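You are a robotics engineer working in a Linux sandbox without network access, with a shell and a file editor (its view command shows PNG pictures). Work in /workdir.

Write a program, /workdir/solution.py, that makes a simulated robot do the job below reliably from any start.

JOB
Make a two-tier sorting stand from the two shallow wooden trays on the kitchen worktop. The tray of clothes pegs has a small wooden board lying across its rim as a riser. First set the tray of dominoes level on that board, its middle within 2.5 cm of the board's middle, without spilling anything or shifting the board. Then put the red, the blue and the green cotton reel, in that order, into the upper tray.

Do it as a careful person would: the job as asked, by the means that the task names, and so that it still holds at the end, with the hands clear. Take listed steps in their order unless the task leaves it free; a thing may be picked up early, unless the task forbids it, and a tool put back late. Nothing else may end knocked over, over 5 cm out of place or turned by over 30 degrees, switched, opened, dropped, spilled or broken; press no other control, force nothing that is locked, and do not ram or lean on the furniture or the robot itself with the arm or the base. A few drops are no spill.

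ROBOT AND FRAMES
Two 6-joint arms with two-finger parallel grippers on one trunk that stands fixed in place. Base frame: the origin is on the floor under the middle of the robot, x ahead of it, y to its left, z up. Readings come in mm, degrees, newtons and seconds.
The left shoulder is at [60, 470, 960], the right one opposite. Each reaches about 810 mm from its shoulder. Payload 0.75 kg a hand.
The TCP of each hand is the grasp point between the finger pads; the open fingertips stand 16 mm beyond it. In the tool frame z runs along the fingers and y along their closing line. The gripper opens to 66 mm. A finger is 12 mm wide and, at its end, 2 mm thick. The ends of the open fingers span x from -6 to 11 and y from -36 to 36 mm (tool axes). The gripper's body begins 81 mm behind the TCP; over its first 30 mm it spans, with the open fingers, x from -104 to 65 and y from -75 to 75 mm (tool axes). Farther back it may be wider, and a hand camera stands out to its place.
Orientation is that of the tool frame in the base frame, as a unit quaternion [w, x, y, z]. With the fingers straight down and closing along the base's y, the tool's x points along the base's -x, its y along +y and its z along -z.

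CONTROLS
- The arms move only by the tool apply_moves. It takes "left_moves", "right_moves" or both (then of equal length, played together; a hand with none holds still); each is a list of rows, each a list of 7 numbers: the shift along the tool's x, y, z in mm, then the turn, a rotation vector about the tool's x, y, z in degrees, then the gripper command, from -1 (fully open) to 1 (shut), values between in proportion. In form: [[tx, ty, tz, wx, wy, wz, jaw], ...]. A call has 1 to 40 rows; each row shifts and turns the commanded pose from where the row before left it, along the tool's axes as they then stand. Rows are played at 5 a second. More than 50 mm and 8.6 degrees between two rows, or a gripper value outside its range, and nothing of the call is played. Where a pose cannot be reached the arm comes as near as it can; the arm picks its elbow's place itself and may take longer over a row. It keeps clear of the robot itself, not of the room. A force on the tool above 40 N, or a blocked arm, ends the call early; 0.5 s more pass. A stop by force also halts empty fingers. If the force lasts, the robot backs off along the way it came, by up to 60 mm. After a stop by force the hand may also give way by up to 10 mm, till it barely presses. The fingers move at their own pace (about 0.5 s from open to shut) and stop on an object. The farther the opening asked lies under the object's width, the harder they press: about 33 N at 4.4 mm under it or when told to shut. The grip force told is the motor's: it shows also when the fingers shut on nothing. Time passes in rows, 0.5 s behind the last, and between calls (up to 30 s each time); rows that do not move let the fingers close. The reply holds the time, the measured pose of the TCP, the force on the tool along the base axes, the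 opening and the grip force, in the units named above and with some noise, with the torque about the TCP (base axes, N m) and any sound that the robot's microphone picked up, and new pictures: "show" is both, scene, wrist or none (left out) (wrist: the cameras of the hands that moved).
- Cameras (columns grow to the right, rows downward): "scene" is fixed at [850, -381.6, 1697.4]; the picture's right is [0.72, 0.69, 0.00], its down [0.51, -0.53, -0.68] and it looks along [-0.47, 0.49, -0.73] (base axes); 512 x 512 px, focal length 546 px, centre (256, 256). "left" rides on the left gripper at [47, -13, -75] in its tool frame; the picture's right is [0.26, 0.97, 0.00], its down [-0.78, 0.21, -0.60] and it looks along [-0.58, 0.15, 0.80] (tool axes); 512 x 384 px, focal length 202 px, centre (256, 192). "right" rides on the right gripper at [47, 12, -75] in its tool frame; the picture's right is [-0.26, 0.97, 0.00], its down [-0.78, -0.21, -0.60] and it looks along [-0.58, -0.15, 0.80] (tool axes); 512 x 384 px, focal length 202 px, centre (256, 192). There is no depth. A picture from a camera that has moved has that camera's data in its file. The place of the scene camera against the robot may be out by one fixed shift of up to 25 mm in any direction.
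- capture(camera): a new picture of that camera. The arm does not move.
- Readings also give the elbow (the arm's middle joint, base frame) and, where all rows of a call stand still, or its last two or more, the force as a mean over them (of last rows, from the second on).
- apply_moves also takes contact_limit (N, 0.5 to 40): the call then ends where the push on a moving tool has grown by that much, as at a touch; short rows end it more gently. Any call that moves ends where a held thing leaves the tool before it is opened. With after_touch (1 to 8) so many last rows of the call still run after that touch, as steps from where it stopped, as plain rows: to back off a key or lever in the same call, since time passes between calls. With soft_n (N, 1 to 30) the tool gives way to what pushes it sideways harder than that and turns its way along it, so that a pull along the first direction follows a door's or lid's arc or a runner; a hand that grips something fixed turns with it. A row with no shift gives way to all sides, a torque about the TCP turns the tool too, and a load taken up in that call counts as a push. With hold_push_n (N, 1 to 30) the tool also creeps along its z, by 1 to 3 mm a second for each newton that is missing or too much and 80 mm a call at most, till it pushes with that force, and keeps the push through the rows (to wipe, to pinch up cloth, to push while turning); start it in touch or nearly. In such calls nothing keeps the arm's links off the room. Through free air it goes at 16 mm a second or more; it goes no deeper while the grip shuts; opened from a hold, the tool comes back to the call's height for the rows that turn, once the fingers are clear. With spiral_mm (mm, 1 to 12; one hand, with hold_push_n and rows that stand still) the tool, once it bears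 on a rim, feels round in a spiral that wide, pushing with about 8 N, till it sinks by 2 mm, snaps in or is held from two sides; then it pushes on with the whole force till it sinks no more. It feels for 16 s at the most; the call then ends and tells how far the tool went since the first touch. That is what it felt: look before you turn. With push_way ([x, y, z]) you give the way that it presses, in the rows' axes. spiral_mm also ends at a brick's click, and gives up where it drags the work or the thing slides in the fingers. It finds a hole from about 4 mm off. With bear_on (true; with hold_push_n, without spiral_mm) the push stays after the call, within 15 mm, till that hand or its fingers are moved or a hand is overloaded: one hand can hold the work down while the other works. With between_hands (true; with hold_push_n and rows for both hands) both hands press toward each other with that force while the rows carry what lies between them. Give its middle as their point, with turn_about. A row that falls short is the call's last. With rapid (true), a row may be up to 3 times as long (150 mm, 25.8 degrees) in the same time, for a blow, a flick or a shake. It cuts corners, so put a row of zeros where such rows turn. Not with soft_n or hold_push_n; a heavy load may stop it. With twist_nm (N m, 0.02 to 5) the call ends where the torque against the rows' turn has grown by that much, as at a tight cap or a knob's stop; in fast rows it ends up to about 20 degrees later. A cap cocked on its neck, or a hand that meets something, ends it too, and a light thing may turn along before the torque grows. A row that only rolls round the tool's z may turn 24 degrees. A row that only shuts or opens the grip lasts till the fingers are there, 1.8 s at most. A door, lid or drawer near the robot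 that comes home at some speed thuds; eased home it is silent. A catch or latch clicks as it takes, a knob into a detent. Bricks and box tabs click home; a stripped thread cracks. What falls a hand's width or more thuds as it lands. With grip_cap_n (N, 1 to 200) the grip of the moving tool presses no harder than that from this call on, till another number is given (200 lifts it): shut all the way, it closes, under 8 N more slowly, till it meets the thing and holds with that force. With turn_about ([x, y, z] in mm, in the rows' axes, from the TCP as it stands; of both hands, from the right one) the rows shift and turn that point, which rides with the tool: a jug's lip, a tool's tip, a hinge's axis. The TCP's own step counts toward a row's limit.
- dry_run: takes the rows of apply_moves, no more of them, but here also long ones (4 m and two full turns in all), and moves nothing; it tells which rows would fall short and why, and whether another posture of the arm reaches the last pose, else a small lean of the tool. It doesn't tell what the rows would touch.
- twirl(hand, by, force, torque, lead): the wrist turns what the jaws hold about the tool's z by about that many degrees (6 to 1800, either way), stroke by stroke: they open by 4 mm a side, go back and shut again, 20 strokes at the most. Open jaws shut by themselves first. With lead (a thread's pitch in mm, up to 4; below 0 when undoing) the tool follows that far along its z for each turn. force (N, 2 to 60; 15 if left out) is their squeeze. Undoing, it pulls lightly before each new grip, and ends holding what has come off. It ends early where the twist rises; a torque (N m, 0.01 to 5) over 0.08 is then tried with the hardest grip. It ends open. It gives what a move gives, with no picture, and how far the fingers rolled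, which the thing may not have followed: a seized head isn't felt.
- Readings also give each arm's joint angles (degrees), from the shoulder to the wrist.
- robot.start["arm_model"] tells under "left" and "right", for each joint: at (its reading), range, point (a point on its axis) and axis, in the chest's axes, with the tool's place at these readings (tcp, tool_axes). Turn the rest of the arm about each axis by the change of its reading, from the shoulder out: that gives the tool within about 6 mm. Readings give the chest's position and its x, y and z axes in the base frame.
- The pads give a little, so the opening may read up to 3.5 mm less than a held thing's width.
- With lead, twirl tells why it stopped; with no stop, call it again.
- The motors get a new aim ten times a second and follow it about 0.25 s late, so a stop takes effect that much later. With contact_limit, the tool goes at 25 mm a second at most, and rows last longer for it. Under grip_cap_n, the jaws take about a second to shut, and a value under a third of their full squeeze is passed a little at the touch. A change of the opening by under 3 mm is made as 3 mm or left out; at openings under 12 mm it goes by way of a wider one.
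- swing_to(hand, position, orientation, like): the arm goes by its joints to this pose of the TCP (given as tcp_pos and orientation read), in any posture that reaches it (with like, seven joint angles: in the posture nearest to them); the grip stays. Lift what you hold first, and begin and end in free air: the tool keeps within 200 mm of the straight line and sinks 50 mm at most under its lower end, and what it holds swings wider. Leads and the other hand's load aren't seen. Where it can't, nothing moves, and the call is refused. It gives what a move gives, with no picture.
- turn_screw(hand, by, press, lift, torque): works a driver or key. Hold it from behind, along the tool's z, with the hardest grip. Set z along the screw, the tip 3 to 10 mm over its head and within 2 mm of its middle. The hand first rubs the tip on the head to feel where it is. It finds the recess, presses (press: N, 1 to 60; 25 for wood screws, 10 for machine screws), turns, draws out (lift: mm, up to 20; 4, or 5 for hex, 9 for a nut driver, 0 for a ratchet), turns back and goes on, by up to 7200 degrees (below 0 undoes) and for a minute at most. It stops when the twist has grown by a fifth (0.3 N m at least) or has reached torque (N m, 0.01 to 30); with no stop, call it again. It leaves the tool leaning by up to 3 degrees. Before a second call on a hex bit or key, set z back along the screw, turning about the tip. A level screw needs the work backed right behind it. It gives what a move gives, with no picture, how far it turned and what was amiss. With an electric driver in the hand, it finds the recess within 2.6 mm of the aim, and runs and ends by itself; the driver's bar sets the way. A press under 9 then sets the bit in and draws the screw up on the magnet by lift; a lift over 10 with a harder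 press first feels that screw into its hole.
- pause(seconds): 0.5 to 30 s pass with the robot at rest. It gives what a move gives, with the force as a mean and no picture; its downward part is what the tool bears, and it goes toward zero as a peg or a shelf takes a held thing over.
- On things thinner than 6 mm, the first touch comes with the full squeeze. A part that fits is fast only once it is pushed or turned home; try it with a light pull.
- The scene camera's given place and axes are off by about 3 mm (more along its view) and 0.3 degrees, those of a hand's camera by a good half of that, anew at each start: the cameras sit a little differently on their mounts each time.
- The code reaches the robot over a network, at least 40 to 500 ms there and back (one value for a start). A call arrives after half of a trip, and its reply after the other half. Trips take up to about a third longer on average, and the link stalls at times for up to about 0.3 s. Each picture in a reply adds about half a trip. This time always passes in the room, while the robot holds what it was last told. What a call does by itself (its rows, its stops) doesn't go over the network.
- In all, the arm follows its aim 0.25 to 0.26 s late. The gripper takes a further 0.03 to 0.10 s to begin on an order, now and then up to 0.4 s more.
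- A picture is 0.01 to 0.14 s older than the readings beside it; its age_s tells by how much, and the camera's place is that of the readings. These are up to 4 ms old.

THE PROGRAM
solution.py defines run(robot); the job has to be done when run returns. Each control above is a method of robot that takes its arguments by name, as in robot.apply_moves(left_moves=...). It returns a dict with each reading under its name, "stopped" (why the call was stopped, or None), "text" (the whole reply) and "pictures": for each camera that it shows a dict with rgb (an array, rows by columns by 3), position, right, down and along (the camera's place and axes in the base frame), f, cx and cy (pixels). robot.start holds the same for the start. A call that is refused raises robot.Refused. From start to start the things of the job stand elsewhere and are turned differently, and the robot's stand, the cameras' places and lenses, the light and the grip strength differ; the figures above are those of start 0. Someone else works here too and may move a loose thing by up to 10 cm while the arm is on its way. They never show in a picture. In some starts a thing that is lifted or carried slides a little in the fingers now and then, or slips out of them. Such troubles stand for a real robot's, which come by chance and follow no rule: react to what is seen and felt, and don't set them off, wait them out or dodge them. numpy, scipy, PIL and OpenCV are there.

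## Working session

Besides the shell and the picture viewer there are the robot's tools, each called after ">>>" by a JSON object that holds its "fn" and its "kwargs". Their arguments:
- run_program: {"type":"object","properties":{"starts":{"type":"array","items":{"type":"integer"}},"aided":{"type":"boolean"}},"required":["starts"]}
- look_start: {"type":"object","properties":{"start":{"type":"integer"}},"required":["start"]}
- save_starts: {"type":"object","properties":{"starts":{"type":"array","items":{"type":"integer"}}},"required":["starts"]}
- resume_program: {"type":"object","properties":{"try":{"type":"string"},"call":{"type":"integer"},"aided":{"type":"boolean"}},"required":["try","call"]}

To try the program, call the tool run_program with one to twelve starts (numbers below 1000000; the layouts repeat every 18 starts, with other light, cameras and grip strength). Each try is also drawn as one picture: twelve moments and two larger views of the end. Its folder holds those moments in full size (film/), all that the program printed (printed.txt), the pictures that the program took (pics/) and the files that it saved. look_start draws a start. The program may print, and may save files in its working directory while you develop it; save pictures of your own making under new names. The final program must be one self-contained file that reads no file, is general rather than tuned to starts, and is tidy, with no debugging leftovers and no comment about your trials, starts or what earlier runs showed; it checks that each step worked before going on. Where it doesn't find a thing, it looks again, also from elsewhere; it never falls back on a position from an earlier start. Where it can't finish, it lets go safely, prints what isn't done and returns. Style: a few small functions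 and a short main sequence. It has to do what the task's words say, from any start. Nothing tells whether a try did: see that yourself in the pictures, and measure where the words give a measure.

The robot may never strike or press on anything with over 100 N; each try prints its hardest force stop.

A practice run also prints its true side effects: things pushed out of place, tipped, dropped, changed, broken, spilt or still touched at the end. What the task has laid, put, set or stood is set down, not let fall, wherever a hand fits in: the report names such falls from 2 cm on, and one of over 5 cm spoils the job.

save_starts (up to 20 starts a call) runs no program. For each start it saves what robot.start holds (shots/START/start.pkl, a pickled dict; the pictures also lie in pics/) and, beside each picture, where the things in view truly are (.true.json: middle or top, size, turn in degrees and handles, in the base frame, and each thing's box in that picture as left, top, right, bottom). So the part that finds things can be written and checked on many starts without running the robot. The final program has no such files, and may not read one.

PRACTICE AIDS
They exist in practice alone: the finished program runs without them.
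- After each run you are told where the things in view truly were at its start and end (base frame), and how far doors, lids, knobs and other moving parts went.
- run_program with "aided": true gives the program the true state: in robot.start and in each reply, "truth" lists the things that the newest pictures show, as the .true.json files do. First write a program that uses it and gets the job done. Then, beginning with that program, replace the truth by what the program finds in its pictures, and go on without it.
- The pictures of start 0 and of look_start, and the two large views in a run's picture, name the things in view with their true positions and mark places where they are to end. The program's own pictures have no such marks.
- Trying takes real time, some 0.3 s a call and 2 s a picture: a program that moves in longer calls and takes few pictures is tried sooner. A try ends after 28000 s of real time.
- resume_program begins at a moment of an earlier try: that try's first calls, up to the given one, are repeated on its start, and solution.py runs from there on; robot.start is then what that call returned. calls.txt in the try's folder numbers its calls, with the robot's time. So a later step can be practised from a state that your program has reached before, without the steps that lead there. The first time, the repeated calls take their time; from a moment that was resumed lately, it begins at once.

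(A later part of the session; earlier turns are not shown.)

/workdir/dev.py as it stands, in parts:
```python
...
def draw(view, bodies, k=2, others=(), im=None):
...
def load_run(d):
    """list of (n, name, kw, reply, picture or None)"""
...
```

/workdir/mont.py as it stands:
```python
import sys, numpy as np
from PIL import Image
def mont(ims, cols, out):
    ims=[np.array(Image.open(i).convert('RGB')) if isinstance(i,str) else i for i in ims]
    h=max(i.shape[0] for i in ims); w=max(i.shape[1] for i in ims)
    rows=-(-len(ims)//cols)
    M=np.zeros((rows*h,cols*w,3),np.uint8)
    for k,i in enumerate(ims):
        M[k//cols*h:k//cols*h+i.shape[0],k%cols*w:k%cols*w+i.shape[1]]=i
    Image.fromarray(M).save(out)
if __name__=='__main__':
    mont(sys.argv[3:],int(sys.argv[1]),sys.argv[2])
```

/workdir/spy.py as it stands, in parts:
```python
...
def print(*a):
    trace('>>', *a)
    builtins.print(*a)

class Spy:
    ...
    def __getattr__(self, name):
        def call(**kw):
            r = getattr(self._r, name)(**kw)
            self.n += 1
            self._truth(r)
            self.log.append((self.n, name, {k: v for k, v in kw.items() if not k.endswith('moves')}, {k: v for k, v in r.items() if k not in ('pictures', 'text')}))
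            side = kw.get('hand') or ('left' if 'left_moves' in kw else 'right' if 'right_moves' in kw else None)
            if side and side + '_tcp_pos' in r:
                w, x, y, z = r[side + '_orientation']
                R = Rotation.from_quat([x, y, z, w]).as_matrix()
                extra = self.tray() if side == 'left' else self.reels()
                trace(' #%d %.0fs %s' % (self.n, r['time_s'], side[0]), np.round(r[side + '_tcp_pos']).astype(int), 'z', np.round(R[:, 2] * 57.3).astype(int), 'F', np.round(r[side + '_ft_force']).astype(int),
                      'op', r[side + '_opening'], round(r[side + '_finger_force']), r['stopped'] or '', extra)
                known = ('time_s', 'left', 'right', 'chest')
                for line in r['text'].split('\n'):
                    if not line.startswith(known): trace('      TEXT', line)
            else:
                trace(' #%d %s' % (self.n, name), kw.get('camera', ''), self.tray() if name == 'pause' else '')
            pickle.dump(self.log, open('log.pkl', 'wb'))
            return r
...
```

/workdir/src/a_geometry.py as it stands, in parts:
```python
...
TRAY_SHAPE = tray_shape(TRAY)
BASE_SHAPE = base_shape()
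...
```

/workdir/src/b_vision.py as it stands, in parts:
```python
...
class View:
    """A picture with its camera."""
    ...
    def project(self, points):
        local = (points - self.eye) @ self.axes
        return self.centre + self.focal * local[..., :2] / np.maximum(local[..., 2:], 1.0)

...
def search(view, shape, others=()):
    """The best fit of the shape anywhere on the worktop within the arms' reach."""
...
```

```bash
cd /workdir; head -12 runs/010_start36/trace.txt | cut -c1-120; echo; grep -B4 -A6 TEXT runs/010_start37/trace.txt | cut -c1-190; echo; sed -n '1,/align right/p' runs/010_start40/trace.txt | grep -vE 'capture|^on work' | cut -c1-135
```

```text
 #1 1s l [ 264  569 1165] z [ -1   0 -57] F [10  7 10] op 66.0 0  TRAY [542 239 935] yaw 0 tilt 0
 #2 4s r [ 264 -566 1167] z [ -1   0 -57] F [10 -4 11] op 66.0 0  [ 558 -225  924] [ 467 -213  924] [ 623 -176  924]
 #3 capture scene 
   fit 0.88 331
   fit 0.51 177
 #4 capture scene 
   fit 0.88 333
   fit 0.52 178
 #5 capture scene 
   fit 0.88 331
   fit 0.52 178
 #6 capture scene 

 #48 79s r [ 375   53 1092] z [ 11  25 -51] F [-14 -24 -13] op 27.2 22  [ 377   49 1058]t2 [ 359 -334  924] [ 328 -262  924]
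 #49 capture right 
domino [14. -8.  0.] 0.94 58.0 172.0
 #50 81s r [ 393   54 1032] z [ 10  23 -51] F [-15 -24 -12] op 27.2 22 stopped in row 6 (right hand): the force on the tool passed its limit at 40 N (the readings are from after the stop); t
      TEXT stops so far: 1, the hardest at 40 N
      TEXT stopped in row 6 (right hand): the force on the tool passed its limit at 40 N (the readings are from after the stop); the commanded pose is now the measured one
 #51 82s r [ 393   54 1036] z [ 10  24 -51] F [-19 -26 -12] op 48.0 0  [ 398   54 1013] [ 359 -334  924] [ 328 -262  924]
      TEXT stops so far: 1, the hardest at 40 N
 #52 84s r [ 372   23 1084] z [  9  22 -52] F [12 19  6] op 48.0 0  [ 398   54 1013] [ 359 -334  924] [ 328 -262  924]
      TEXT stops so far: 1, the hardest at 40 N
 #53 86s r [ 370   17 1108] z [ 10  24 -51] F [15 24 10] op 48.0 0  [ 398   54 1013] [ 359 -334  924] [ 328 -262  924]
      TEXT stops so far: 1, the hardest at 40 N
 #54 capture right 
in tray? red [31.9 34.8 32. ] 0.96
plan blue 14
 #55 89s r [ 320 -351 1142] z [ 24  15 -50] F [10  7  8] op 48.0 0  [ 398   54 1013] [ 359 -334  924] [ 328 -262  924]
      TEXT stops so far: 1, the hardest at 40 N
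 #56 90s r [ 316 -348 1118] z [ 22  15 -51] F [7 1 8] op 48.0 0  [ 398   54 1013] [ 359 -334  924] [ 328 -262  924]
      TEXT stops so far: 1, the hardest at 40 N
 #57 92s r [ 316 -343 1008] z [ 23  15 -50] F [ 0 -1  8] op 48.0 0  [ 398   54 1013] [ 359 -334  924] [ 328 -262  924]
      TEXT stops so far: 1, the hardest at 40 N
 #58 capture right 
close blue [ 8.5 -1.4  0. ] 1.00 
on worktop? blue [ 379.1 -329.9  930.8] 1.00
on worktop? green [ 351.8 -253.9  930.8] 0.95
 #59 94s r [ 340 -338  970] z [ 22  15 -51] F [0 1 8] op 48.0 0  [ 398   54 1013] [ 359 -334  924] [ 328 -262  924]
      TEXT stops so far: 1, the hardest at 40 N
 #60 capture right 
close blue [11.  -2.2  0. ] 1.00 
on worktop? blue [ 381.2 -330.6  930.8] 0.99
on worktop? green [ 352.3 -254.5  930.8] 0.37
 #61 96s r [ 358 -333  936] z [ 22  15 -51] F [2 2 8] op 48.0 0  [ 398   54 1013] [ 359 -334  924] [ 328 -262  924]
      TEXT stops so far: 1, the hardest at 40 N
 #62 98s r [ 358 -333  936] z [ 22  15 -51] F [-2  1  9] op 27.2 22  [ 398   54 1013] [ 358 -332  924] [ 328 -262  924]
      TEXT stops so far: 1, the hardest at 40 N
put [-35.1  54.6  42. ]
 #63 100s r [ 361 -333 1101] z [ 20  14 -52] F [ 0 -2 -9] op 27.2 22  [ 398   54 1013] [ 363 -337 1090]t1 [ 328 -262  924]
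      TEXT stops so far: 1, the hardest at 40 N
 #64 104s r [ 309   44 1118] z [  9  26 -50] F [-13 -26 -17] op 27.2 22  [ 398   54 1013] [ 314   43 1104]t2 [ 328 -262  924]
      TEXT stops so far: 1, the hardest at 40 N
 #65 105s r [ 320   71 1089] z [  8  25 -51] F [-15 -27 -16] op 27.2 22  [ 398   54 1013] [ 325   69 1074]t1 [ 328 -262  924]
      TEXT stops so far: 1, the hardest at 40 N
 #66 capture right 
domino [-12.   6.   0.] 0.92 66.0 175.75
 #67 107s r [ 316   85 1030] z [  8  24 -51] F [16 28 12] op 26.8 22  [ 398   54 1013] [ 321   83 1013]t1 [ 328 -262  924]
      TEXT stops so far: 1, the hardest at 40 N
 #68 108s r [ 313   85 1038] z [  8  25 -51] F [16 31  9] op 26.8 22  [ 398   54 1013] [ 317   83 1021]t2 [ 328 -262  924]
      TEXT stops so far: 1, the hardest at 40 N
 #69 109s r [ 312   83 1039] z [  8  25 -51] F [ -1  -2 -10] op 26.8 22  [ 398   54 1013] [ 317   82 1023]t1 [ 328 -262  924]
      TEXT stops so far: 1, the hardest at 40 N
 #70 110s r [ 312   83 1031] z [  9  26 -50] F [13 28 10] op 26.8 22  [ 398   54 1013] [ 316   82 1014]t3 [ 328 -262  924]
      TEXT stops so far: 1, the hardest at 40 N
 #71 111s r [ 313   82 1031] z [  8  26 -50] F [ 8 18  7] op 26.8 22  [ 398   54 1013] [ 317   81 1014]t3 [ 328 -262  924]
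      TEXT stops so far: 1, the hardest at 40 N
 #72 112s r [ 312   80 1030] z [  8  26 -51] F [-12 -23  -9] op 26.8 22  [ 398   54 1013] [ 316   79 1013]t2 [ 328 -262  924]
      TEXT stops so far: 1, the hardest at 40 N
 #73 114s r [ 313   80 1030] z [  9  26 -51] F [ 5 11  6] op 47.6 0  [ 398   54 1013] [ 317   79 1013] [ 328 -262  924]
      TEXT stops so far: 1, the hardest at 40 N
 #74 115s r [ 301   55 1076] z [  8  24 -52] F [ -1  -2 -10] op 47.6 0  [ 398   54 1013] [ 317   79 1013] [ 328 -262  924]
      TEXT stops so far: 1, the hardest at 40 N
 #75 116s r [ 300   52 1097] z [  8  25 -51] F [ -1  -1 -10] op 47.6 0  [ 398   54 1013] [ 317   79 1013] [ 328 -262  924]
      TEXT stops so far: 1, the hardest at 40 N
 #76 capture right 
in tray? blue [-50.6  60.   32. ] 0.92
plan green 14
 #77 120s r [ 292 -278 1148] z [ 20  21 -49] F [9 9 8] op 47.6 0  [ 398   54 1013] [ 317   79 1013] [ 328 -262  924]
      TEXT stops so far: 1, the hardest at 40 N
 #78 121s r [ 289 -282 1117] z [ 18  19 -51] F [7 5 9] op 47.6 0  [ 398   54 1013] [ 317   79 1013] [ 328 -262  924]
      TEXT stops so far: 1, the hardest at 40 N
 #79 123s r [ 290 -281 1008] z [ 19  20 -50] F [0 0 8] op 47.6 0  [ 398   54 1013] [ 317   79 1013] [ 328 -262  924]
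      TEXT stops so far: 1, the hardest at 40 N
 #80 capture right 
close green [ 9.  -1.1 -0. ] 0.81 
on worktop? green [ 347.4 -256.9  930.8] 0.79
 #81 125s r [ 311 -269  970] z [ 18  20 -51] F [2 2 8] op 47.6 0  [ 398   54 1013] [ 317   79 1013] [ 328 -262  924]
      TEXT stops so far: 1, the hardest at 40 N
 #82 capture right 
close green [11.6 -1.8  0. ] 0.81 
on worktop? green [ 349.9 -257.1  930.8] 0.84
 #83 127s r [ 326 -260  937] z [ 18  20 -51] F [2 1 7] op 47.6 0  [ 398   54 1013] [ 317   79 1013] [ 328 -262  924]
      TEXT stops so far: 1, the hardest at 40 N
 #84 128s r [ 326 -260  936] z [ 18  19 -51] F [-3 -2  5] op 27.6 23  [ 398   54 1013] [ 317   79 1013] [ 326 -260  924]
      TEXT stops so far: 1, the hardest at 40 N
put [ 0.  0. 42.]
 #85 130s r [ 330 -258 1103] z [ 16  18 -52] F [ 0  0 -9] op 27.6 22  [ 398   54 1013] [ 317   79 1013] [ 334 -262 1091]t1
      TEXT stops so far: 1, the hardest at 40 N
 #86 133s r [ 356   16 1117] z [ 11  25 -50] F [-14 -24 -16] op 27.2 22  [ 398   54 1013] [ 317   79 1013] [ 361   14 1104]t2
      TEXT stops so far: 1, the hardest at 40 N
 #87 134s r [ 357   20 1082] z [ 10  24 -51] F [11 18 10] op 27.2 22  [ 398   54 1013] [ 317   79 1013] [ 361   17 1068]t1
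      TEXT stops so far: 1, the hardest at 40 N
 #88 capture right 
domino [-16.  -2.   0.] 0.88 58.0 194.0
 #89 136s r [ 345   20 1036] z [ 10  23 -51] F [15 23  6] op 26.8 22  [ 398   54 1013] [ 317   79 1013] [ 349   17 1023]t1
      TEXT stops so far: 1, the hardest at 40 N
 #90 137s r [ 344   20 1042] z [ 11  24 -51] F [ 8 12  0] op 26.8 22  [ 398   54 1013] [ 317   79 1013] [ 348   18 1029]t1
      TEXT stops so far: 1, the hardest at 40 N
 #91 139s r [ 343   20 1027] z [ 11  25 -50] F [13 21  6] op 26.8 22  [ 398   54 1013] [ 317   79 1013] [ 347   18 1013]t2
      TEXT stops so far: 1, the hardest at 40 N
 #92 140s r [ 343   20 1026] z [ 11  25 -50] F [ 2  6 -1] op 26.8 22  [ 398   54 1013] [ 317   79 1013] [ 346   18 1013]t2
      TEXT stops so far: 1, the hardest at 40 N
 #93 141s r [ 343   19 1026] z [ 11  25 -51] F [-3 -4 -5] op 26.8 22  [ 398   54 1013] [ 317   79 1013] [ 346   17 1013]t2
      TEXT stops so far: 1, the hardest at 40 N
 #94 142s r [ 342   18 1026] z [ 11  24 -51] F [-6 -8 -5] op 48.0 0  [ 398   54 1013] [ 317   79 1013] [ 346   17 1013]
      TEXT stops so far: 1, the hardest at 40 N
 #95 144s r [ 329   -5 1081] z [ 10  23 -51] F [ -1   0 -10] op 48.0 0  [ 398   54 1013] [ 317   79 1013] [ 346   17 1013]
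      TEXT stops so far: 1, the hardest at 40 N
 #96 capture right 
in tray? green [-20.2  -0.8  32. ] 1.00
 #97 146s r [ 327   -9 1138] z [ 11  25 -50] F [-12 -20 -15] op 48.0 0  [ 398   54 1013] [ 317   79 1013] [ 346   17 1013]
      TEXT stops so far: 1, the hardest at 40 N
 #98 147s r [ 330   -5 1122] z [ 10  24 -51] F [-2 -4  0] op 48.0 0  [ 398   54 1013] [ 317   79 1013] [ 346   17 1013]
      TEXT stops so far: 1, the hardest at 40 N
 #99 149s r [ 266 -566 1166] z [ -1   0 -57] F [12 -4  9] op 48.0 0  [ 398   54 1013] [ 317   79 1013] [ 346   17 1013]
      TEXT stops so far: 1, the hardest at 40 N
 #100 capture scene 
   fit 0.87 270
   fit 0.68 136
follow base [382.2  24.7 911.8] tray [383.4  23.9 988. ] [-0.1  0.1 -0.9]

 #1 2s l [ 265  567 1166] z [ -1   0 -57] F [11  4 10] op 65.9 0  TRAY [359 340 935] yaw 0 tilt 0
 #2 5s r [ 264 -566 1166] z [ -1   1 -57] F [11 -4 12] op 65.9 0  [ 501 -182  924] [ 328 -357  924] [ 336 -197  924]
   fit 0.87 328
   fit 0.90 318
placed 372.0724070138024
 #4 10s l [ 213  369 1138] z [ 11   1 -56] F [ 3 -2  8] op 48.0 0  TRAY [359 340 935] yaw 0 tilt 0
   fit 0.87 308
   fit 0.87 327
follow base [351.2 -41.5 910. ] tray [339.5 330.4 908. ] [ 0.   0.1 -0.1]
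align left 0.92 242 1 offset [-23.1  -9.1   4.3] skew [-0.3  0.3  1.2]
 #7 12s l [ 325  434 1117] z [ 25   0 -52] F [ 0 -2  6] op 48.0 0  TRAY [359 340 935] yaw 0 tilt 0
 #8 14s l [ 326  435 1006] z [ 25  -1 -52] F [-1  1  6] op 48.0 0  TRAY [359 340 935] yaw 0 tilt 0
   fit 0.86 302
   fit 0.88 330
follow base [351.2 -41.5 910. ] tray [339.5 330.3 908. ] [ 0.   0.1 -0.1]
 #11 18s l [355 438 941] z [ 24   0 -52] F [-1 -1  8] op 48.0 0  TRAY [359 340 935] yaw 0 tilt 0
   fit 0.91 296
   fit 0.86 324
follow base [351.1 -41.5 910.1] tray [339.4 330.3 908.1] [ 0.   0.1 -0.1]
 #13 20s l [355 438 940] z [ 24   0 -52] F [-3  1  4] op 6.7 32  TRAY [359 342 935] yaw 0 tilt 0
   fit 0.90 289
   fit 0.88 330
follow base [351.1 -41.5 910.1] tray [339.6 331.9 908.1] [0.  0.2 0. ]
 #15 22s l [348 440 943] z [ 22  -6 -52] F [  4  -3 -17] op 7.7 32  TRAY [354 342 938] yaw 1 tilt 0
 #16 24s l [357 438 964] z [ 25  -7 -51] F [  4   0 -10] op 7.8 32  TRAY [361 340 935] yaw 2 tilt 0
   fit 0.70 236
   fit 0.89 333
follow base [351.1 -41.6 910.1] tray [355.1 317.5 923.7] [-0.5 -1.2  1.8]
 #18 26s l [ 351  451 1060] z [ 25  -7 -51] F [0 2 1] op 0.0 25 stopped in row 8 (left hand): the held thing left the tool; the command
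      TEXT stopped in row 8 (left hand): the held thing left the tool; the commanded pose is now the measured one
   fit 0.52 141
   fit 0.88 332
follow base [351.1 -41.6 910.1] tray [ 371.   322.5 1018.4] [-1.3  0.2  6. ]
 #20 28s l [ 351  451 1060] z [ 25  -7 -51] F [-1  1  0] op 47.8 0  TRAY [357 378 935] yaw 6 tilt 0
 #21 30s l [ 323  459 1121] z [ 24  -7 -52] F [ 4 -2 -8] op 47.8 0  TRAY [357 378 935] yaw 6 tilt 0
 #22 32s l [ 260  564 1167] z [  0   0 -57] F [ -7  -4 -12] op 47.8 0  TRAY [357 378 935] yaw 6 tilt 0
   fit 0.53 138
   fit 0.88 331
follow base [351.1 -41.6 910.1] tray [ 371.   322.5 1018.4] [-1.3  0.2  6. ]
   fit 0.88 331
   fit 0.86 302
placed 409.84092355639257
 #25 38s l [ 242  419 1131] z [  9   0 -57] F [ 9 -2  9] op 47.8 0  TRAY [357 378 935] yaw 6 tilt 0
   fit 0.85 300
   fit 0.87 327
follow base [351.2 -41.5 910. ] tray [337.8 368.1 908. ] [0.  0.1 5.6]
align left 0.94 251 1 offset [-22.7  -8.8   4.1] skew [-0.2  0.2  1.1]
 #28 41s l [ 312  468 1116] z [ 25   2 -52] F [ 7 -3  8] op 47.8 0  TRAY [357 378 935] yaw 6 tilt 0
 #29 42s l [ 313  470 1009] z [ 25   2 -51] F [ 2 -1  6] op 47.8 0  TRAY [357 378 935] yaw 6 tilt 0
   fit 0.82 289
   fit 0.87 326
follow base [351.1 -41.5 910. ] tray [337.8 368.  908. ] [0.  0.1 5.6]
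 #32 47s l [342 472 942] z [ 25   2 -52] F [-1  1  8] op 47.8 0  TRAY [357 378 935] yaw 6 tilt 0
   fit 0.88 285
   fit 0.88 329
follow base [351.2 -41.5 910.1] tray [337.8 368.  908. ] [0.  0.1 5.6]
 #34 49s l [342 473 942] z [ 25   2 -52] F [-4 -1  5] op 6.7 32  TRAY [357 377 935] yaw 6 tilt 0
   fit 0.88 279
   fit 0.88 329
follow base [351.1 -41.6 910.1] tray [337.8 367.6 908.1] [0.  0.1 5.6]
 #36 51s l [338 474 945] z [ 23  -4 -52] F [  5  -2 -17] op 7.7 31  TRAY [355 378 937] yaw 7 tilt 0
 #37 53s l [343 473 961] z [ 25  -4 -51] F [  6  -2 -16] op 7.7 32  TRAY [362 377 956] yaw 8 tilt 3
   fit 0.83 279
   fit 0.88 331
follow base [351.1 -41.6 910.1] tray [342.2 368.1 927.9] [-1. -2.  8.]
 #39 55s l [ 349  473 1052] z [ 24  -5 -52] F [  4   1 -15] op 7.7 32  TRAY [ 364  377 1045] yaw 6 tilt 1
   fit 0.81 271
   fit 0.87 326
follow base [351.1 -41.6 910.1] tray [ 344.8  367.5 1018.6] [-0.4 -0.8  6. ]
 #41 63s l [ 366   67 1052] z [ 24  -5 -52] F [-10  19 -14] op 7.7 32  TRAY [ 370  -32 1041] yaw 0 tilt 3
   fit 0.77 217
   fit 0.90 192
follow base [350.9 -41.7 910.1] tray [ 352.3  -42.6 1017.1] [ 1.6 -1.7 -0. ]
 #43 65s l [ 365   66 1032] z [ 23  -7 -52] F [ 2 -5  0] op 7.7 32  TRAY [ 370  -33 1023] yaw 0 tilt 1
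 #44 66s l [ 365   68 1026] z [ 22  -6 -52] F [  6 -12   0] op 7.7 32  TRAY [ 370  -31 1017] yaw 0 tilt 1
 #45 67s l [ 366   68 1025] z [ 22  -6 -52] F [ 4 -7 -7] op 7.7 32  TRAY [ 371  -31 1016] yaw 0 tilt 0
   fit 0.78 223
   fit 0.67 128
follow base [350.6 -41.5 910.1] tray [352.2 -41.9 992.6] [0.3 0.5 0.2]
 #47 70s l [ 365   72 1034] z [ 23  -3 -52] F [-10  18 -11] op 7.7 32  TRAY [ 370  -26 1019] yaw 0 tilt 4
 #48 72s l [ 367   69 1020] z [ 23  -1 -52] F [-8 19 -8] op 6.7 32  TRAY [ 370  -29 1011] yaw -1 tilt 0
 #49 72s l [ 367   69 1020] z [ 23  -1 -52] F [-6 14 -4] op 6.7 32  TRAY [ 370  -29 1011] yaw -1 tilt 0
 #50 75s l [ 367   70 1020] z [ 23  -1 -52] F [-6  9 -5] op 29.8 0  TRAY [ 370  -29 1011] yaw -1 tilt 0
 #51 76s l [ 338   63 1068] z [ 22   1 -53] F [ 2 -2 -7] op 29.8 0  TRAY [ 370  -29 1011] yaw -1 tilt 0
 #52 78s l [ 336   68 1090] z [ 23  -1 -52] F [  5 -10  -2] op 29.8 0  TRAY [ 370  -29 1011] yaw -1 tilt 0
 #53 79s l [ 335   72 1126] z [ 24  -2 -52] F [ -4  11 -11] op 29.8 0  TRAY [ 370  -29 1011] yaw -1 tilt 0
 #54 81s l [ 265  568 1165] z [ -1   0 -57] F [11  3  8] op 29.8 0  TRAY [ 370  -29 1011] yaw -1 tilt 0
   fit 0.83 265
   fit 0.70 133
follow base [350.5 -41.5 910.1] tray [351.2 -40.1 986.3] [ 0.   0.  -1.1]
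placed 1.612902019305404
 #57 88s r [ 336 -153 1207] z [  6   9 -56] F [-12 -15 -20] op 65.9 0  [ 501 -182  924] [ 328 -357  924] [ 336 -197  924]
align right 0.89 225 5 offset [-16.1 -10.4   5.9] skew [-3.1 -0.5  0.7]
```

```bash
cd /workdir && sed -i "s/if not line.startswith(known): trace/if not line.startswith(known + ('stop',)): trace/; s/r\['stopped'\] or ''/('STOP ' + r['stopped'][:70]) if r['stopped'] else ''/" spy.py; sed -n '/^plan red/,/^domino/p' runs/010_start37/trace.txt | grep '#' | grep -v capture | cut -c1-105; grep -E '=====|pause' runs/004_start8/trace.txt | cut -c1-100; cat > t16.py <<'EOF'
from dev import *
def pic(d,n): return [p for m,name,kw,r,p in load_run(d) if m==n][0]
ims=[]
for d,n in (('runs/010_start40',14),('runs/010_start40',17),('runs/010_start40',19),('runs/010_start40',23)):
    v=View(pic(d,n)); c=v.project(np.array([340,340,950.])).astype(int)
    ims.append(cv2.resize(np.pad(v.rgb.astype(np.uint8),((100,100),(100,100),(0,0)))[c[1]+4:c[1]+196,c[0]-28:c[0]+228],None,fx=2,fy=2,interpolation=cv2.INTER_CUBIC))
ims.append(pic('runs/010_start37',49)['rgb'])
v=View(pic('runs/010_start36',3)); B=search(v,BASE_SHAPE); D=search(v,TRAY_SHAPE,[(BASE_SHAPE,B[0])]); print(B[0][:3,3],D[0][:3,3],D[1:])
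c=(v.project(np.array([530,180,950.]))*2).astype(int)
ims.append(np.pad(draw(v,[(BASE_SHAPE,B[0]),(TRAY_SHAPE,D[0])]),((200,200),(300,300),(0,0)))[c[1]+8:c[1]+392,c[0]+44:c[0]+556])
mont(ims,3,'dbg/m.png')
EOF
python3 t16.py
```

```text
 #37 63s r [ 424 -192 1109] z [ 18  18 -51] F [12  9  9] op 48.0 0  [ 458 -181  924] [ 359 -334  924] [ 3
 #38 65s r [ 420 -197 1010] z [ 19  19 -51] F [7 6 5] op 48.0 0  [ 458 -181  924] [ 359 -334  924] [ 328 
 #40 67s r [ 439 -192  974] z [ 19  19 -50] F [-6 -4  2] op 48.0 0  [ 458 -181  924] [ 359 -334  924] [ 3
 #41 68s r [ 442 -192  967] z [ 19  19 -51] F [-14  -9  -4] op 48.0 0  [ 458 -181  924] [ 359 -334  924] 
 #42 69s r [ 444 -193  969] z [ 19  18 -51] F [-12 -10  -4] op 48.0 0  [ 458 -181  924] [ 359 -334  924] 
 #44 72s r [ 457 -182  937] z [ 19  19 -51] F [-12  -8   1] op 48.0 0  [ 458 -181  924] [ 359 -334  924] 
 #45 73s r [ 458 -181  937] z [ 19  19 -51] F [-11  -7   0] op 27.6 22  [ 458 -179  924] [ 359 -334  924]
 #46 75s r [ 463 -178 1103] z [ 18  18 -51] F [ -5  -4 -10] op 27.2 22  [ 466 -179 1087]t1 [ 359 -334  92
 #47 78s r [ 353   16 1128] z [ 12  25 -50] F [-14 -24 -16] op 27.2 22  [ 358   15 1110]t2 [ 359 -334  92
 #48 79s r [ 375   53 1092] z [ 11  25 -51] F [-14 -24 -13] op 27.2 22  [ 377   49 1058]t2 [ 359 -334  92
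===== 20 23
 #12 pause  TRAY [ 346  395 1002] yaw 1 tilt 4
===== 0 23
 #34 pause  TRAY [ 344  400 1000] yaw -1 tilt 4
===== 20 31
 #59 pause  TRAY [ 342  400 1005] yaw -2 tilt 3
===== 30 31
 #85 pause  TRAY [ 348  397 1008] yaw -2 tilt 2
===== 20 10
 #105 pause  TRAY [348 401 997] yaw -2 tilt 5
[512.6  35.2 912.1] [506.1 475.4 904.9] (np.float64(0.5130434782608696), 177)
```

View /workdir/dbg/m.png

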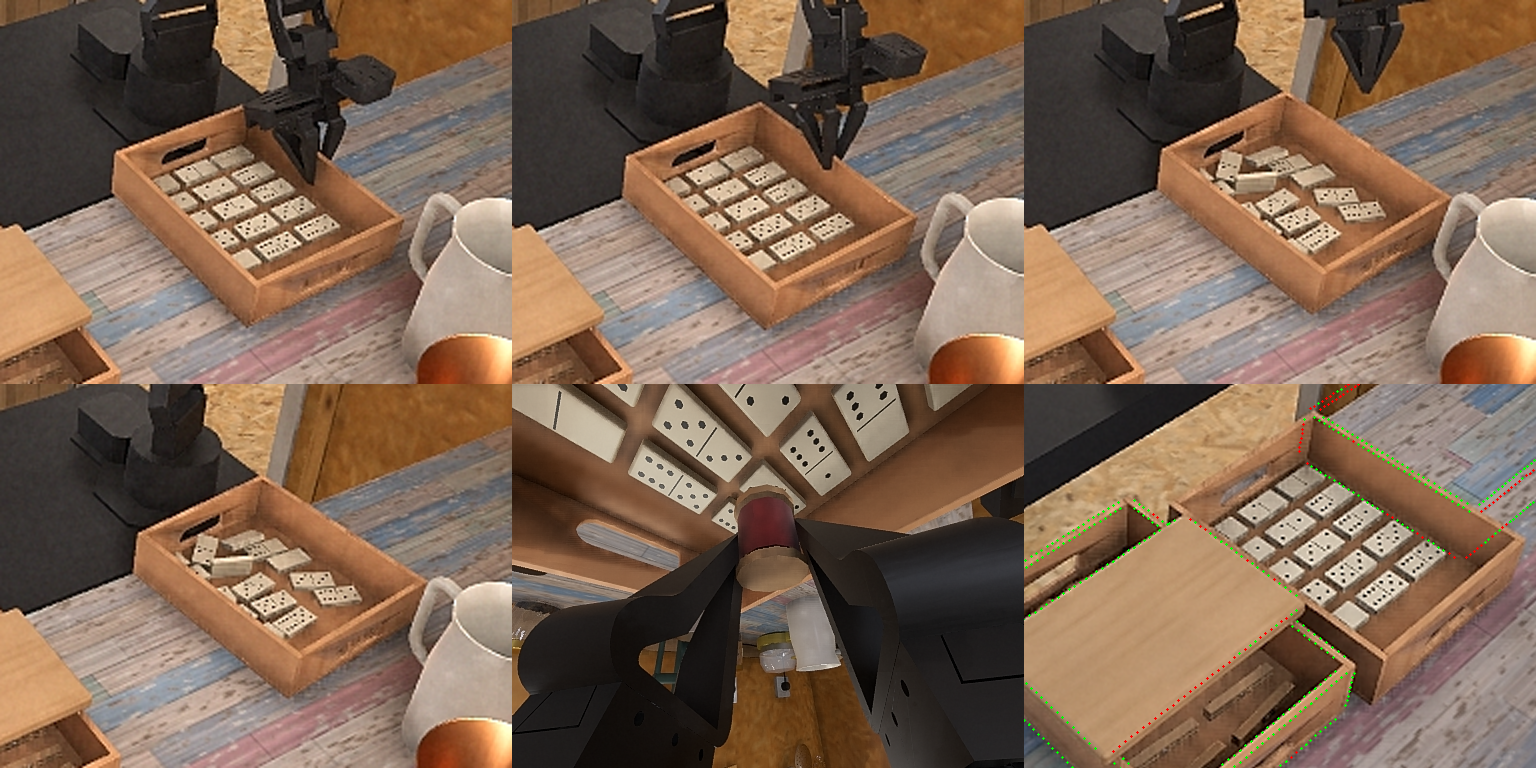

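```bash
cd /workdir; wc -l src/*.py spy.py; cat src/a_geometry.py src/b_vision.py
```

```text
  120 src/a_geometry.py
  138 src/b_vision.py
   66 src/c_reels.py
  149 src/d_arm.py
  200 src/e_tray.py
  229 src/f_place.py
   15 src/z_main.py
   47 spy.py
  964 total
import itertools

import cv2
import numpy as np
from scipy.spatial.transform import Rotation

# Lengths are in mm and angles in degrees. A pose is a 4 x 4 matrix; the origin of a thing is the middle of its foot.
WORKTOP = 905.0
TRAY = np.array([240.0, 200.0, 60.0])
PEG_TRAY = np.array([260.0, 200.0, 60.0])
BOARD = np.array([140.0, 220.0, 16.0])
BEVEL = np.array([2.0, 2.0, 1.0])
WALL, FLOOR, DOMINO = 7.0, 5.0, 8.0
REEL_RADIUS, REEL_HEIGHT = 15.0, 38.0
UP = np.array([0.0, 0.0, 1.0])


# ---------------------------------------------------------------- geometry

def turn(x=0.0, y=0.0, z=0.0):
    return Rotation.from_rotvec([x, y, z], degrees=True).as_matrix()


def turn_of(axes):
    return Rotation.from_matrix(axes).as_rotvec(degrees=True)


def pose(place=(0, 0, 0), axes=np.eye(3)):
    result = np.eye(4)
    result[:3, :3], result[:3, 3] = axes, place
    return result


def moved(frame, shift=(0, 0, 0), rotation=(0, 0, 0)):
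    """The pose shifted along the base axes and turned about its own origin."""
    return pose(frame[:3, 3] + shift, turn(*rotation) @ frame[:3, :3])


def carry(frame, points):
    return np.asarray(points) @ frame[:3, :3].T + frame[:3, 3]


def distance(one, other):
    """The level distance between two poses."""
    return np.linalg.norm(one[:2, 3] - other[:2, 3])


def yaw_of(frame):
    return np.degrees(np.arctan2(frame[1, 0], frame[0, 0]))


def tilt_of(frame):
    return np.degrees(np.arccos(np.clip(frame[2, 2], -1, 1)))


def levelled(frame):
    return pose(frame[:3, 3], turn(z=yaw_of(frame)))


def unit(vectors):
    return vectors / (np.linalg.norm(vectors, axis=-1, keepdims=True) + 1e-9)


def grid(*axes):
    return np.array(list(itertools.product(*axes)), float)


def slab(size, foot=0.0):
    return [np.array([[-size[0] / 2, -size[1] / 2, foot], [size[0] / 2, size[1] / 2, foot + size[2]]])]


def tray_boxes(size):
    x, y, z = size[0] / 2, size[1] / 2, size[2]
    walls = [[[-x, -y, 0], [WALL - x, y, z]], [[x - WALL, -y, 0], [x, y, z]],
             [[-x, -y, 0], [x, WALL - y, z]], [[-x, y - WALL, 0], [x, y, z]]]
    return [np.array(wall) for wall in walls] + slab([size[0], size[1], FLOOR])


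def edge_points(box, rings=(0, 1), posts=True, spacing=6.0):
    """Points along the edges of a box, each with the direction of its edge."""
    points = []
    for axis in range(3 if posts else 2):
        ticks = [[box[0][i], box[1][i]] for i in range(3)]
        ticks[2] = [box[k][2] for k in rings]
        ticks[axis] = np.arange(box[0][axis] + 8, box[1][axis] - 7, spacing)
        points += [[*point, *np.eye(3)[axis]] for point in grid(*ticks)]
    return np.array(points)


def tray_shape(size):
    inner = slab(size - [2 * WALL, 2 * WALL, 0])[0]
    return tray_boxes(size), np.vstack([edge_points(slab(size)[0]), edge_points(inner, rings=(1,), posts=False)])


def base_shape():
    """The peg tray with the board on it. The board's edges are rounded off."""
    boxes, edges = tray_shape(PEG_TRAY)
    board = slab(BOARD - BEVEL, PEG_TRAY[2])
    return boxes + board, np.vstack([edges, edge_points(board[0], rings=(1,), posts=False)])


# A shape is a list of solid boxes and an array of edge points.
TRAY_SHAPE = tray_shape(TRAY)
BASE_SHAPE = base_shape()
RISER_TOP = PEG_TRAY[2] + BOARD[2]


def first_hits(bodies, eye, rays):
    """How far each ray runs before it meets one of the (shape, pose) bodies, and whether it lands on a top face."""
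    depth, on_top = np.full(len(rays), np.inf), np.zeros(len(rays), bool)
    for (boxes, _), frame in bodies:
        start, way = (eye - frame[:3, 3]) @ frame[:3, :3], rays @ frame[:3, :3] + 1e-12
        for box in boxes:
            low, high = (box[0] - start) / way, (box[1] - start) / way
            enter = np.minimum(low, high)
            near = enter.max(1)
            hit = (near > 0) & (near < np.maximum(low, high).min(1)) & (near < depth)
            depth[hit], on_top[hit] = near[hit], (enter.argmax(1) == 2)[hit] & (box[1][2] - box[0][2] > FLOOR + 1)
    return depth, on_top


# ---------------------------------------------------------------- pictures

class View:
    """A picture with its camera."""

    def __init__(self, picture, correction=np.eye(4)):
        self.eye = carry(correction, picture['position'])
        self.axes = correction[:3, :3] @ np.array([picture['right'], picture['down'], picture['along']]).T
        self.focal = picture['f']
        self.centre = np.array([picture['cx'], picture['cy']]) - 0.5
        self.rgb = np.asarray(picture['rgb'], np.float32)
        self.logs = np.log(cv2.GaussianBlur(self.rgb, (0, 0), 0.7) + 12)
        self.yellow = self.rgb @ np.float32([1, 1, -2])

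    def project(self, points):
        local = (points - self.eye) @ self.axes
        return self.centre + self.focal * local[..., :2] / np.maximum(local[..., 2:], 1.0)

    def rays(self, pixels):
        flat = (pixels - self.centre) / self.focal
        return unit(np.concatenate([flat, np.ones_like(flat[..., :1])], -1) @ self.axes.T)

    def inside(self, pixels, margin=3):
        return np.all((pixels > margin) & (pixels < np.array(self.rgb.shape[1::-1]) - 1 - margin), -1)

    def scale(self, point):
        """Pixels per mm at that point."""
        return self.focal / np.linalg.norm(point - self.eye)


def sample(image, pixels):
    flat = np.ascontiguousarray(pixels, np.float32).reshape(-1, pixels.shape[-2], 2)
    parts = [cv2.remap(image, flat[i:i + 30000], None, cv2.INTER_LINEAR, borderMode=cv2.BORDER_REPLICATE)
             for i in range(0, len(flat), 30000)]
    return np.concatenate(parts).reshape(pixels.shape[:-1] + image.shape[2:])


def visible_edges(view, shape, frame, others):
    """The edge points that the camera sees, and for each the way in the picture in which the wood gets paler."""
    points = carry(frame, shape[1][:, :3])
    pixels = view.project(points)
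    along = unit(view.project(points + shape[1][:, 3:] @ frame[:3, :3].T) - pixels)
    across = along[:, ::-1] * [1, -1]
    far = np.linalg.norm(points - view.eye, axis=1)
    step = across * (view.focal / far)[:, None] * 0.6
    rank, nearest = [], np.inf
    for side in (1, -1):
        depth, on_top = first_hits([(shape, frame), *others], view.eye, view.rays(pixels + side * step))
        rank.append(np.isfinite(depth) + on_top * 1.0)
        nearest = np.minimum(nearest, depth)
    sign = np.sign(rank[0] - rank[1])
    keep = (sign != 0) & (abs(nearest - far) < 5) & view.inside(pixels)
    return shape[1][keep, :3], (across * sign[:, None])[keep]


def edge_offsets(view, pixels, normals, reach):
    """For each point the offset along its normal of the best edge within reach, and that edge's strength."""
    steps = np.arange(-reach - 1.5, reach + 1.6, 0.5)
    line = pixels[:, None] + steps[:, None] * normals[:, None]
    beside = (normals[:, ::-1] * [1, -1])[:, None]
    colours = np.mean([sample(view.rgb, line + k * beside) for k in (-1, 0, 1)], 0)
    change = colours[:, 4:] - colours[:, :-4]
    rise = change @ [1, 1, -2]
    strength = np.where(rise > 0, np.sqrt(abs(rise) * np.linalg.norm(change, axis=2)), 0)
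    steps = steps[2:-2]
    peak = (strength[:, 1:-1] >= strength[:, :-2]) & (strength[:, 1:-1] > strength[:, 2:])
    merit = np.sqrt(strength[:, 1:-1]) * peak * np.exp(-0.5 * (steps[1:-1] / reach) ** 2)
    best, rows = merit.argmax(1) + 1, np.arange(len(pixels))
    before, at, after = (strength[rows, best + k] for k in (-1, 0, 1))
    fraction = np.clip(0.5 * (before - after) / (before - 2 * at + after - 1e-6), -0.5, 0.5)
    return steps[best] + 0.5 * fraction, at * (merit.max(1) > 0)


def refine(view, shape, guess, others, slack):
    """Draws the pose onto the picture's edges. slack is how far the guess may be out: x, y, z and the turns about
    them. Gives the pose, the share of the unhidden edge points that fit it, and their number."""
    frame, total = guess, np.zeros(6)
    for reach in (8, 6, 4, 3, 2, 2):
        points, normals = visible_edges(view, shape, frame, others)
        if len(points) < 20:
            return guess, 0.0, 0
        reach = max(2, round(reach * view.scale(frame[:3, 3])))
        pixels = view.project(carry(frame, points))
        offsets, strength = edge_offsets(view, pixels, normals, reach)
        slopes = np.array([((view.project(carry(moved(frame, d[:3], d[3:]), points)) - pixels) * normals).sum(1) / 0.1
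                           for d in np.eye(6) * 0.1]).T
        step, prior = np.zeros(6), np.diag(16 / np.square(slack))
        for _ in range(5):
            weight = np.minimum(strength / 25, 1) / (1 + ((offsets - slopes @ step) / (0.25 * reach)) ** 2)
            step = np.linalg.solve(slopes.T * weight @ slopes + prior, slopes.T @ (weight * offsets) - prior @ total)
        frame, total = moved(frame, step[:3], step[3:]), total + step
    fitting = (abs(offsets - slopes @ step) < 1) & (strength > 5)
    unhidden = sample(view.rgb, pixels + 1.5 * normals).max(1) > 65
    return frame, (fitting & unhidden).sum() / max(unhidden.sum(), 1), int((fitting & unhidden).sum())


def candidates(view, shape, guess, others, span, yaws, step):
    """Scored shifts and turns of the guess at which the shape's edges match the picture, the best first."""
    blur = step * view.scale(guess[:3, 3])
    smooth = cv2.GaussianBlur(view.yellow, (0, 0), 0.4 * blur)
    ticks = np.arange(-span, span + 1, step)
    shifts, found = grid(ticks, ticks, [0]), []
    for yaw in yaws:
        frame = moved(guess, rotation=(0, 0, yaw))
        points, normals = (part[::int(step / 2.5)] for part in visible_edges(view, shape, frame, others))
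        if len(points) < 10:
            continue
        pixels = view.project(carry(frame, points) + shifts[:, None])
        rise = sample(smooth, pixels + 0.6 * blur * normals) - sample(smooth, pixels - 0.6 * blur * normals)
        score = (np.clip(rise / 30, -0.5, 1) * view.inside(pixels)).sum(1).reshape(len(ticks), -1) / (len(points) + 10)
        peaks = np.flatnonzero(score >= cv2.dilate(score, np.ones((3, 3))))
        found += [(score.flat[i], moved(frame, shifts[i])) for i in peaks[np.argsort(-score.flat[peaks])[:4]]]
    return sorted(found, key=lambda item: -item[0])


def best_fit(fits):
    return max(fits, key=lambda fit: fit[1] ** 2 * fit[2], default=(None, 0.0, 0))


def locate(view, shape, guess, others=(), span=20, yaws=(0,), slack=(30, 30, 10, 0.3, 0.3, 10)):
    """The best fit of the shape near the guess."""
    starts = candidates(view, shape, guess, others, span, yaws, 5.0)[:4]
    return best_fit([refine(view, shape, start, others, slack) for _, start in starts])


def search(view, shape, others=()):
    """The best fit of the shape anywhere on the worktop within the arms' reach."""
    found = []
    for x, y in grid([350, 550], range(-200, 601, 200)):
        found += candidates(view, shape, pose([x, y, WORKTOP]), (), 100, range(-80, 91, 10), 10.0)
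    starts = []
    for _, start in sorted(found, key=lambda item: -item[0]):
        if (len(starts) < 6 and all(distance(start, other) > 180 for _, other in others)
                and all(distance(start, other) > 25 or abs(yaw_of(start) - yaw_of(other)) > 15 for other in starts)):
            starts.append(start)
    return best_fit([locate(view, shape, start, others, 25, (-10, -5, 0, 5, 10)) for start in starts])
```

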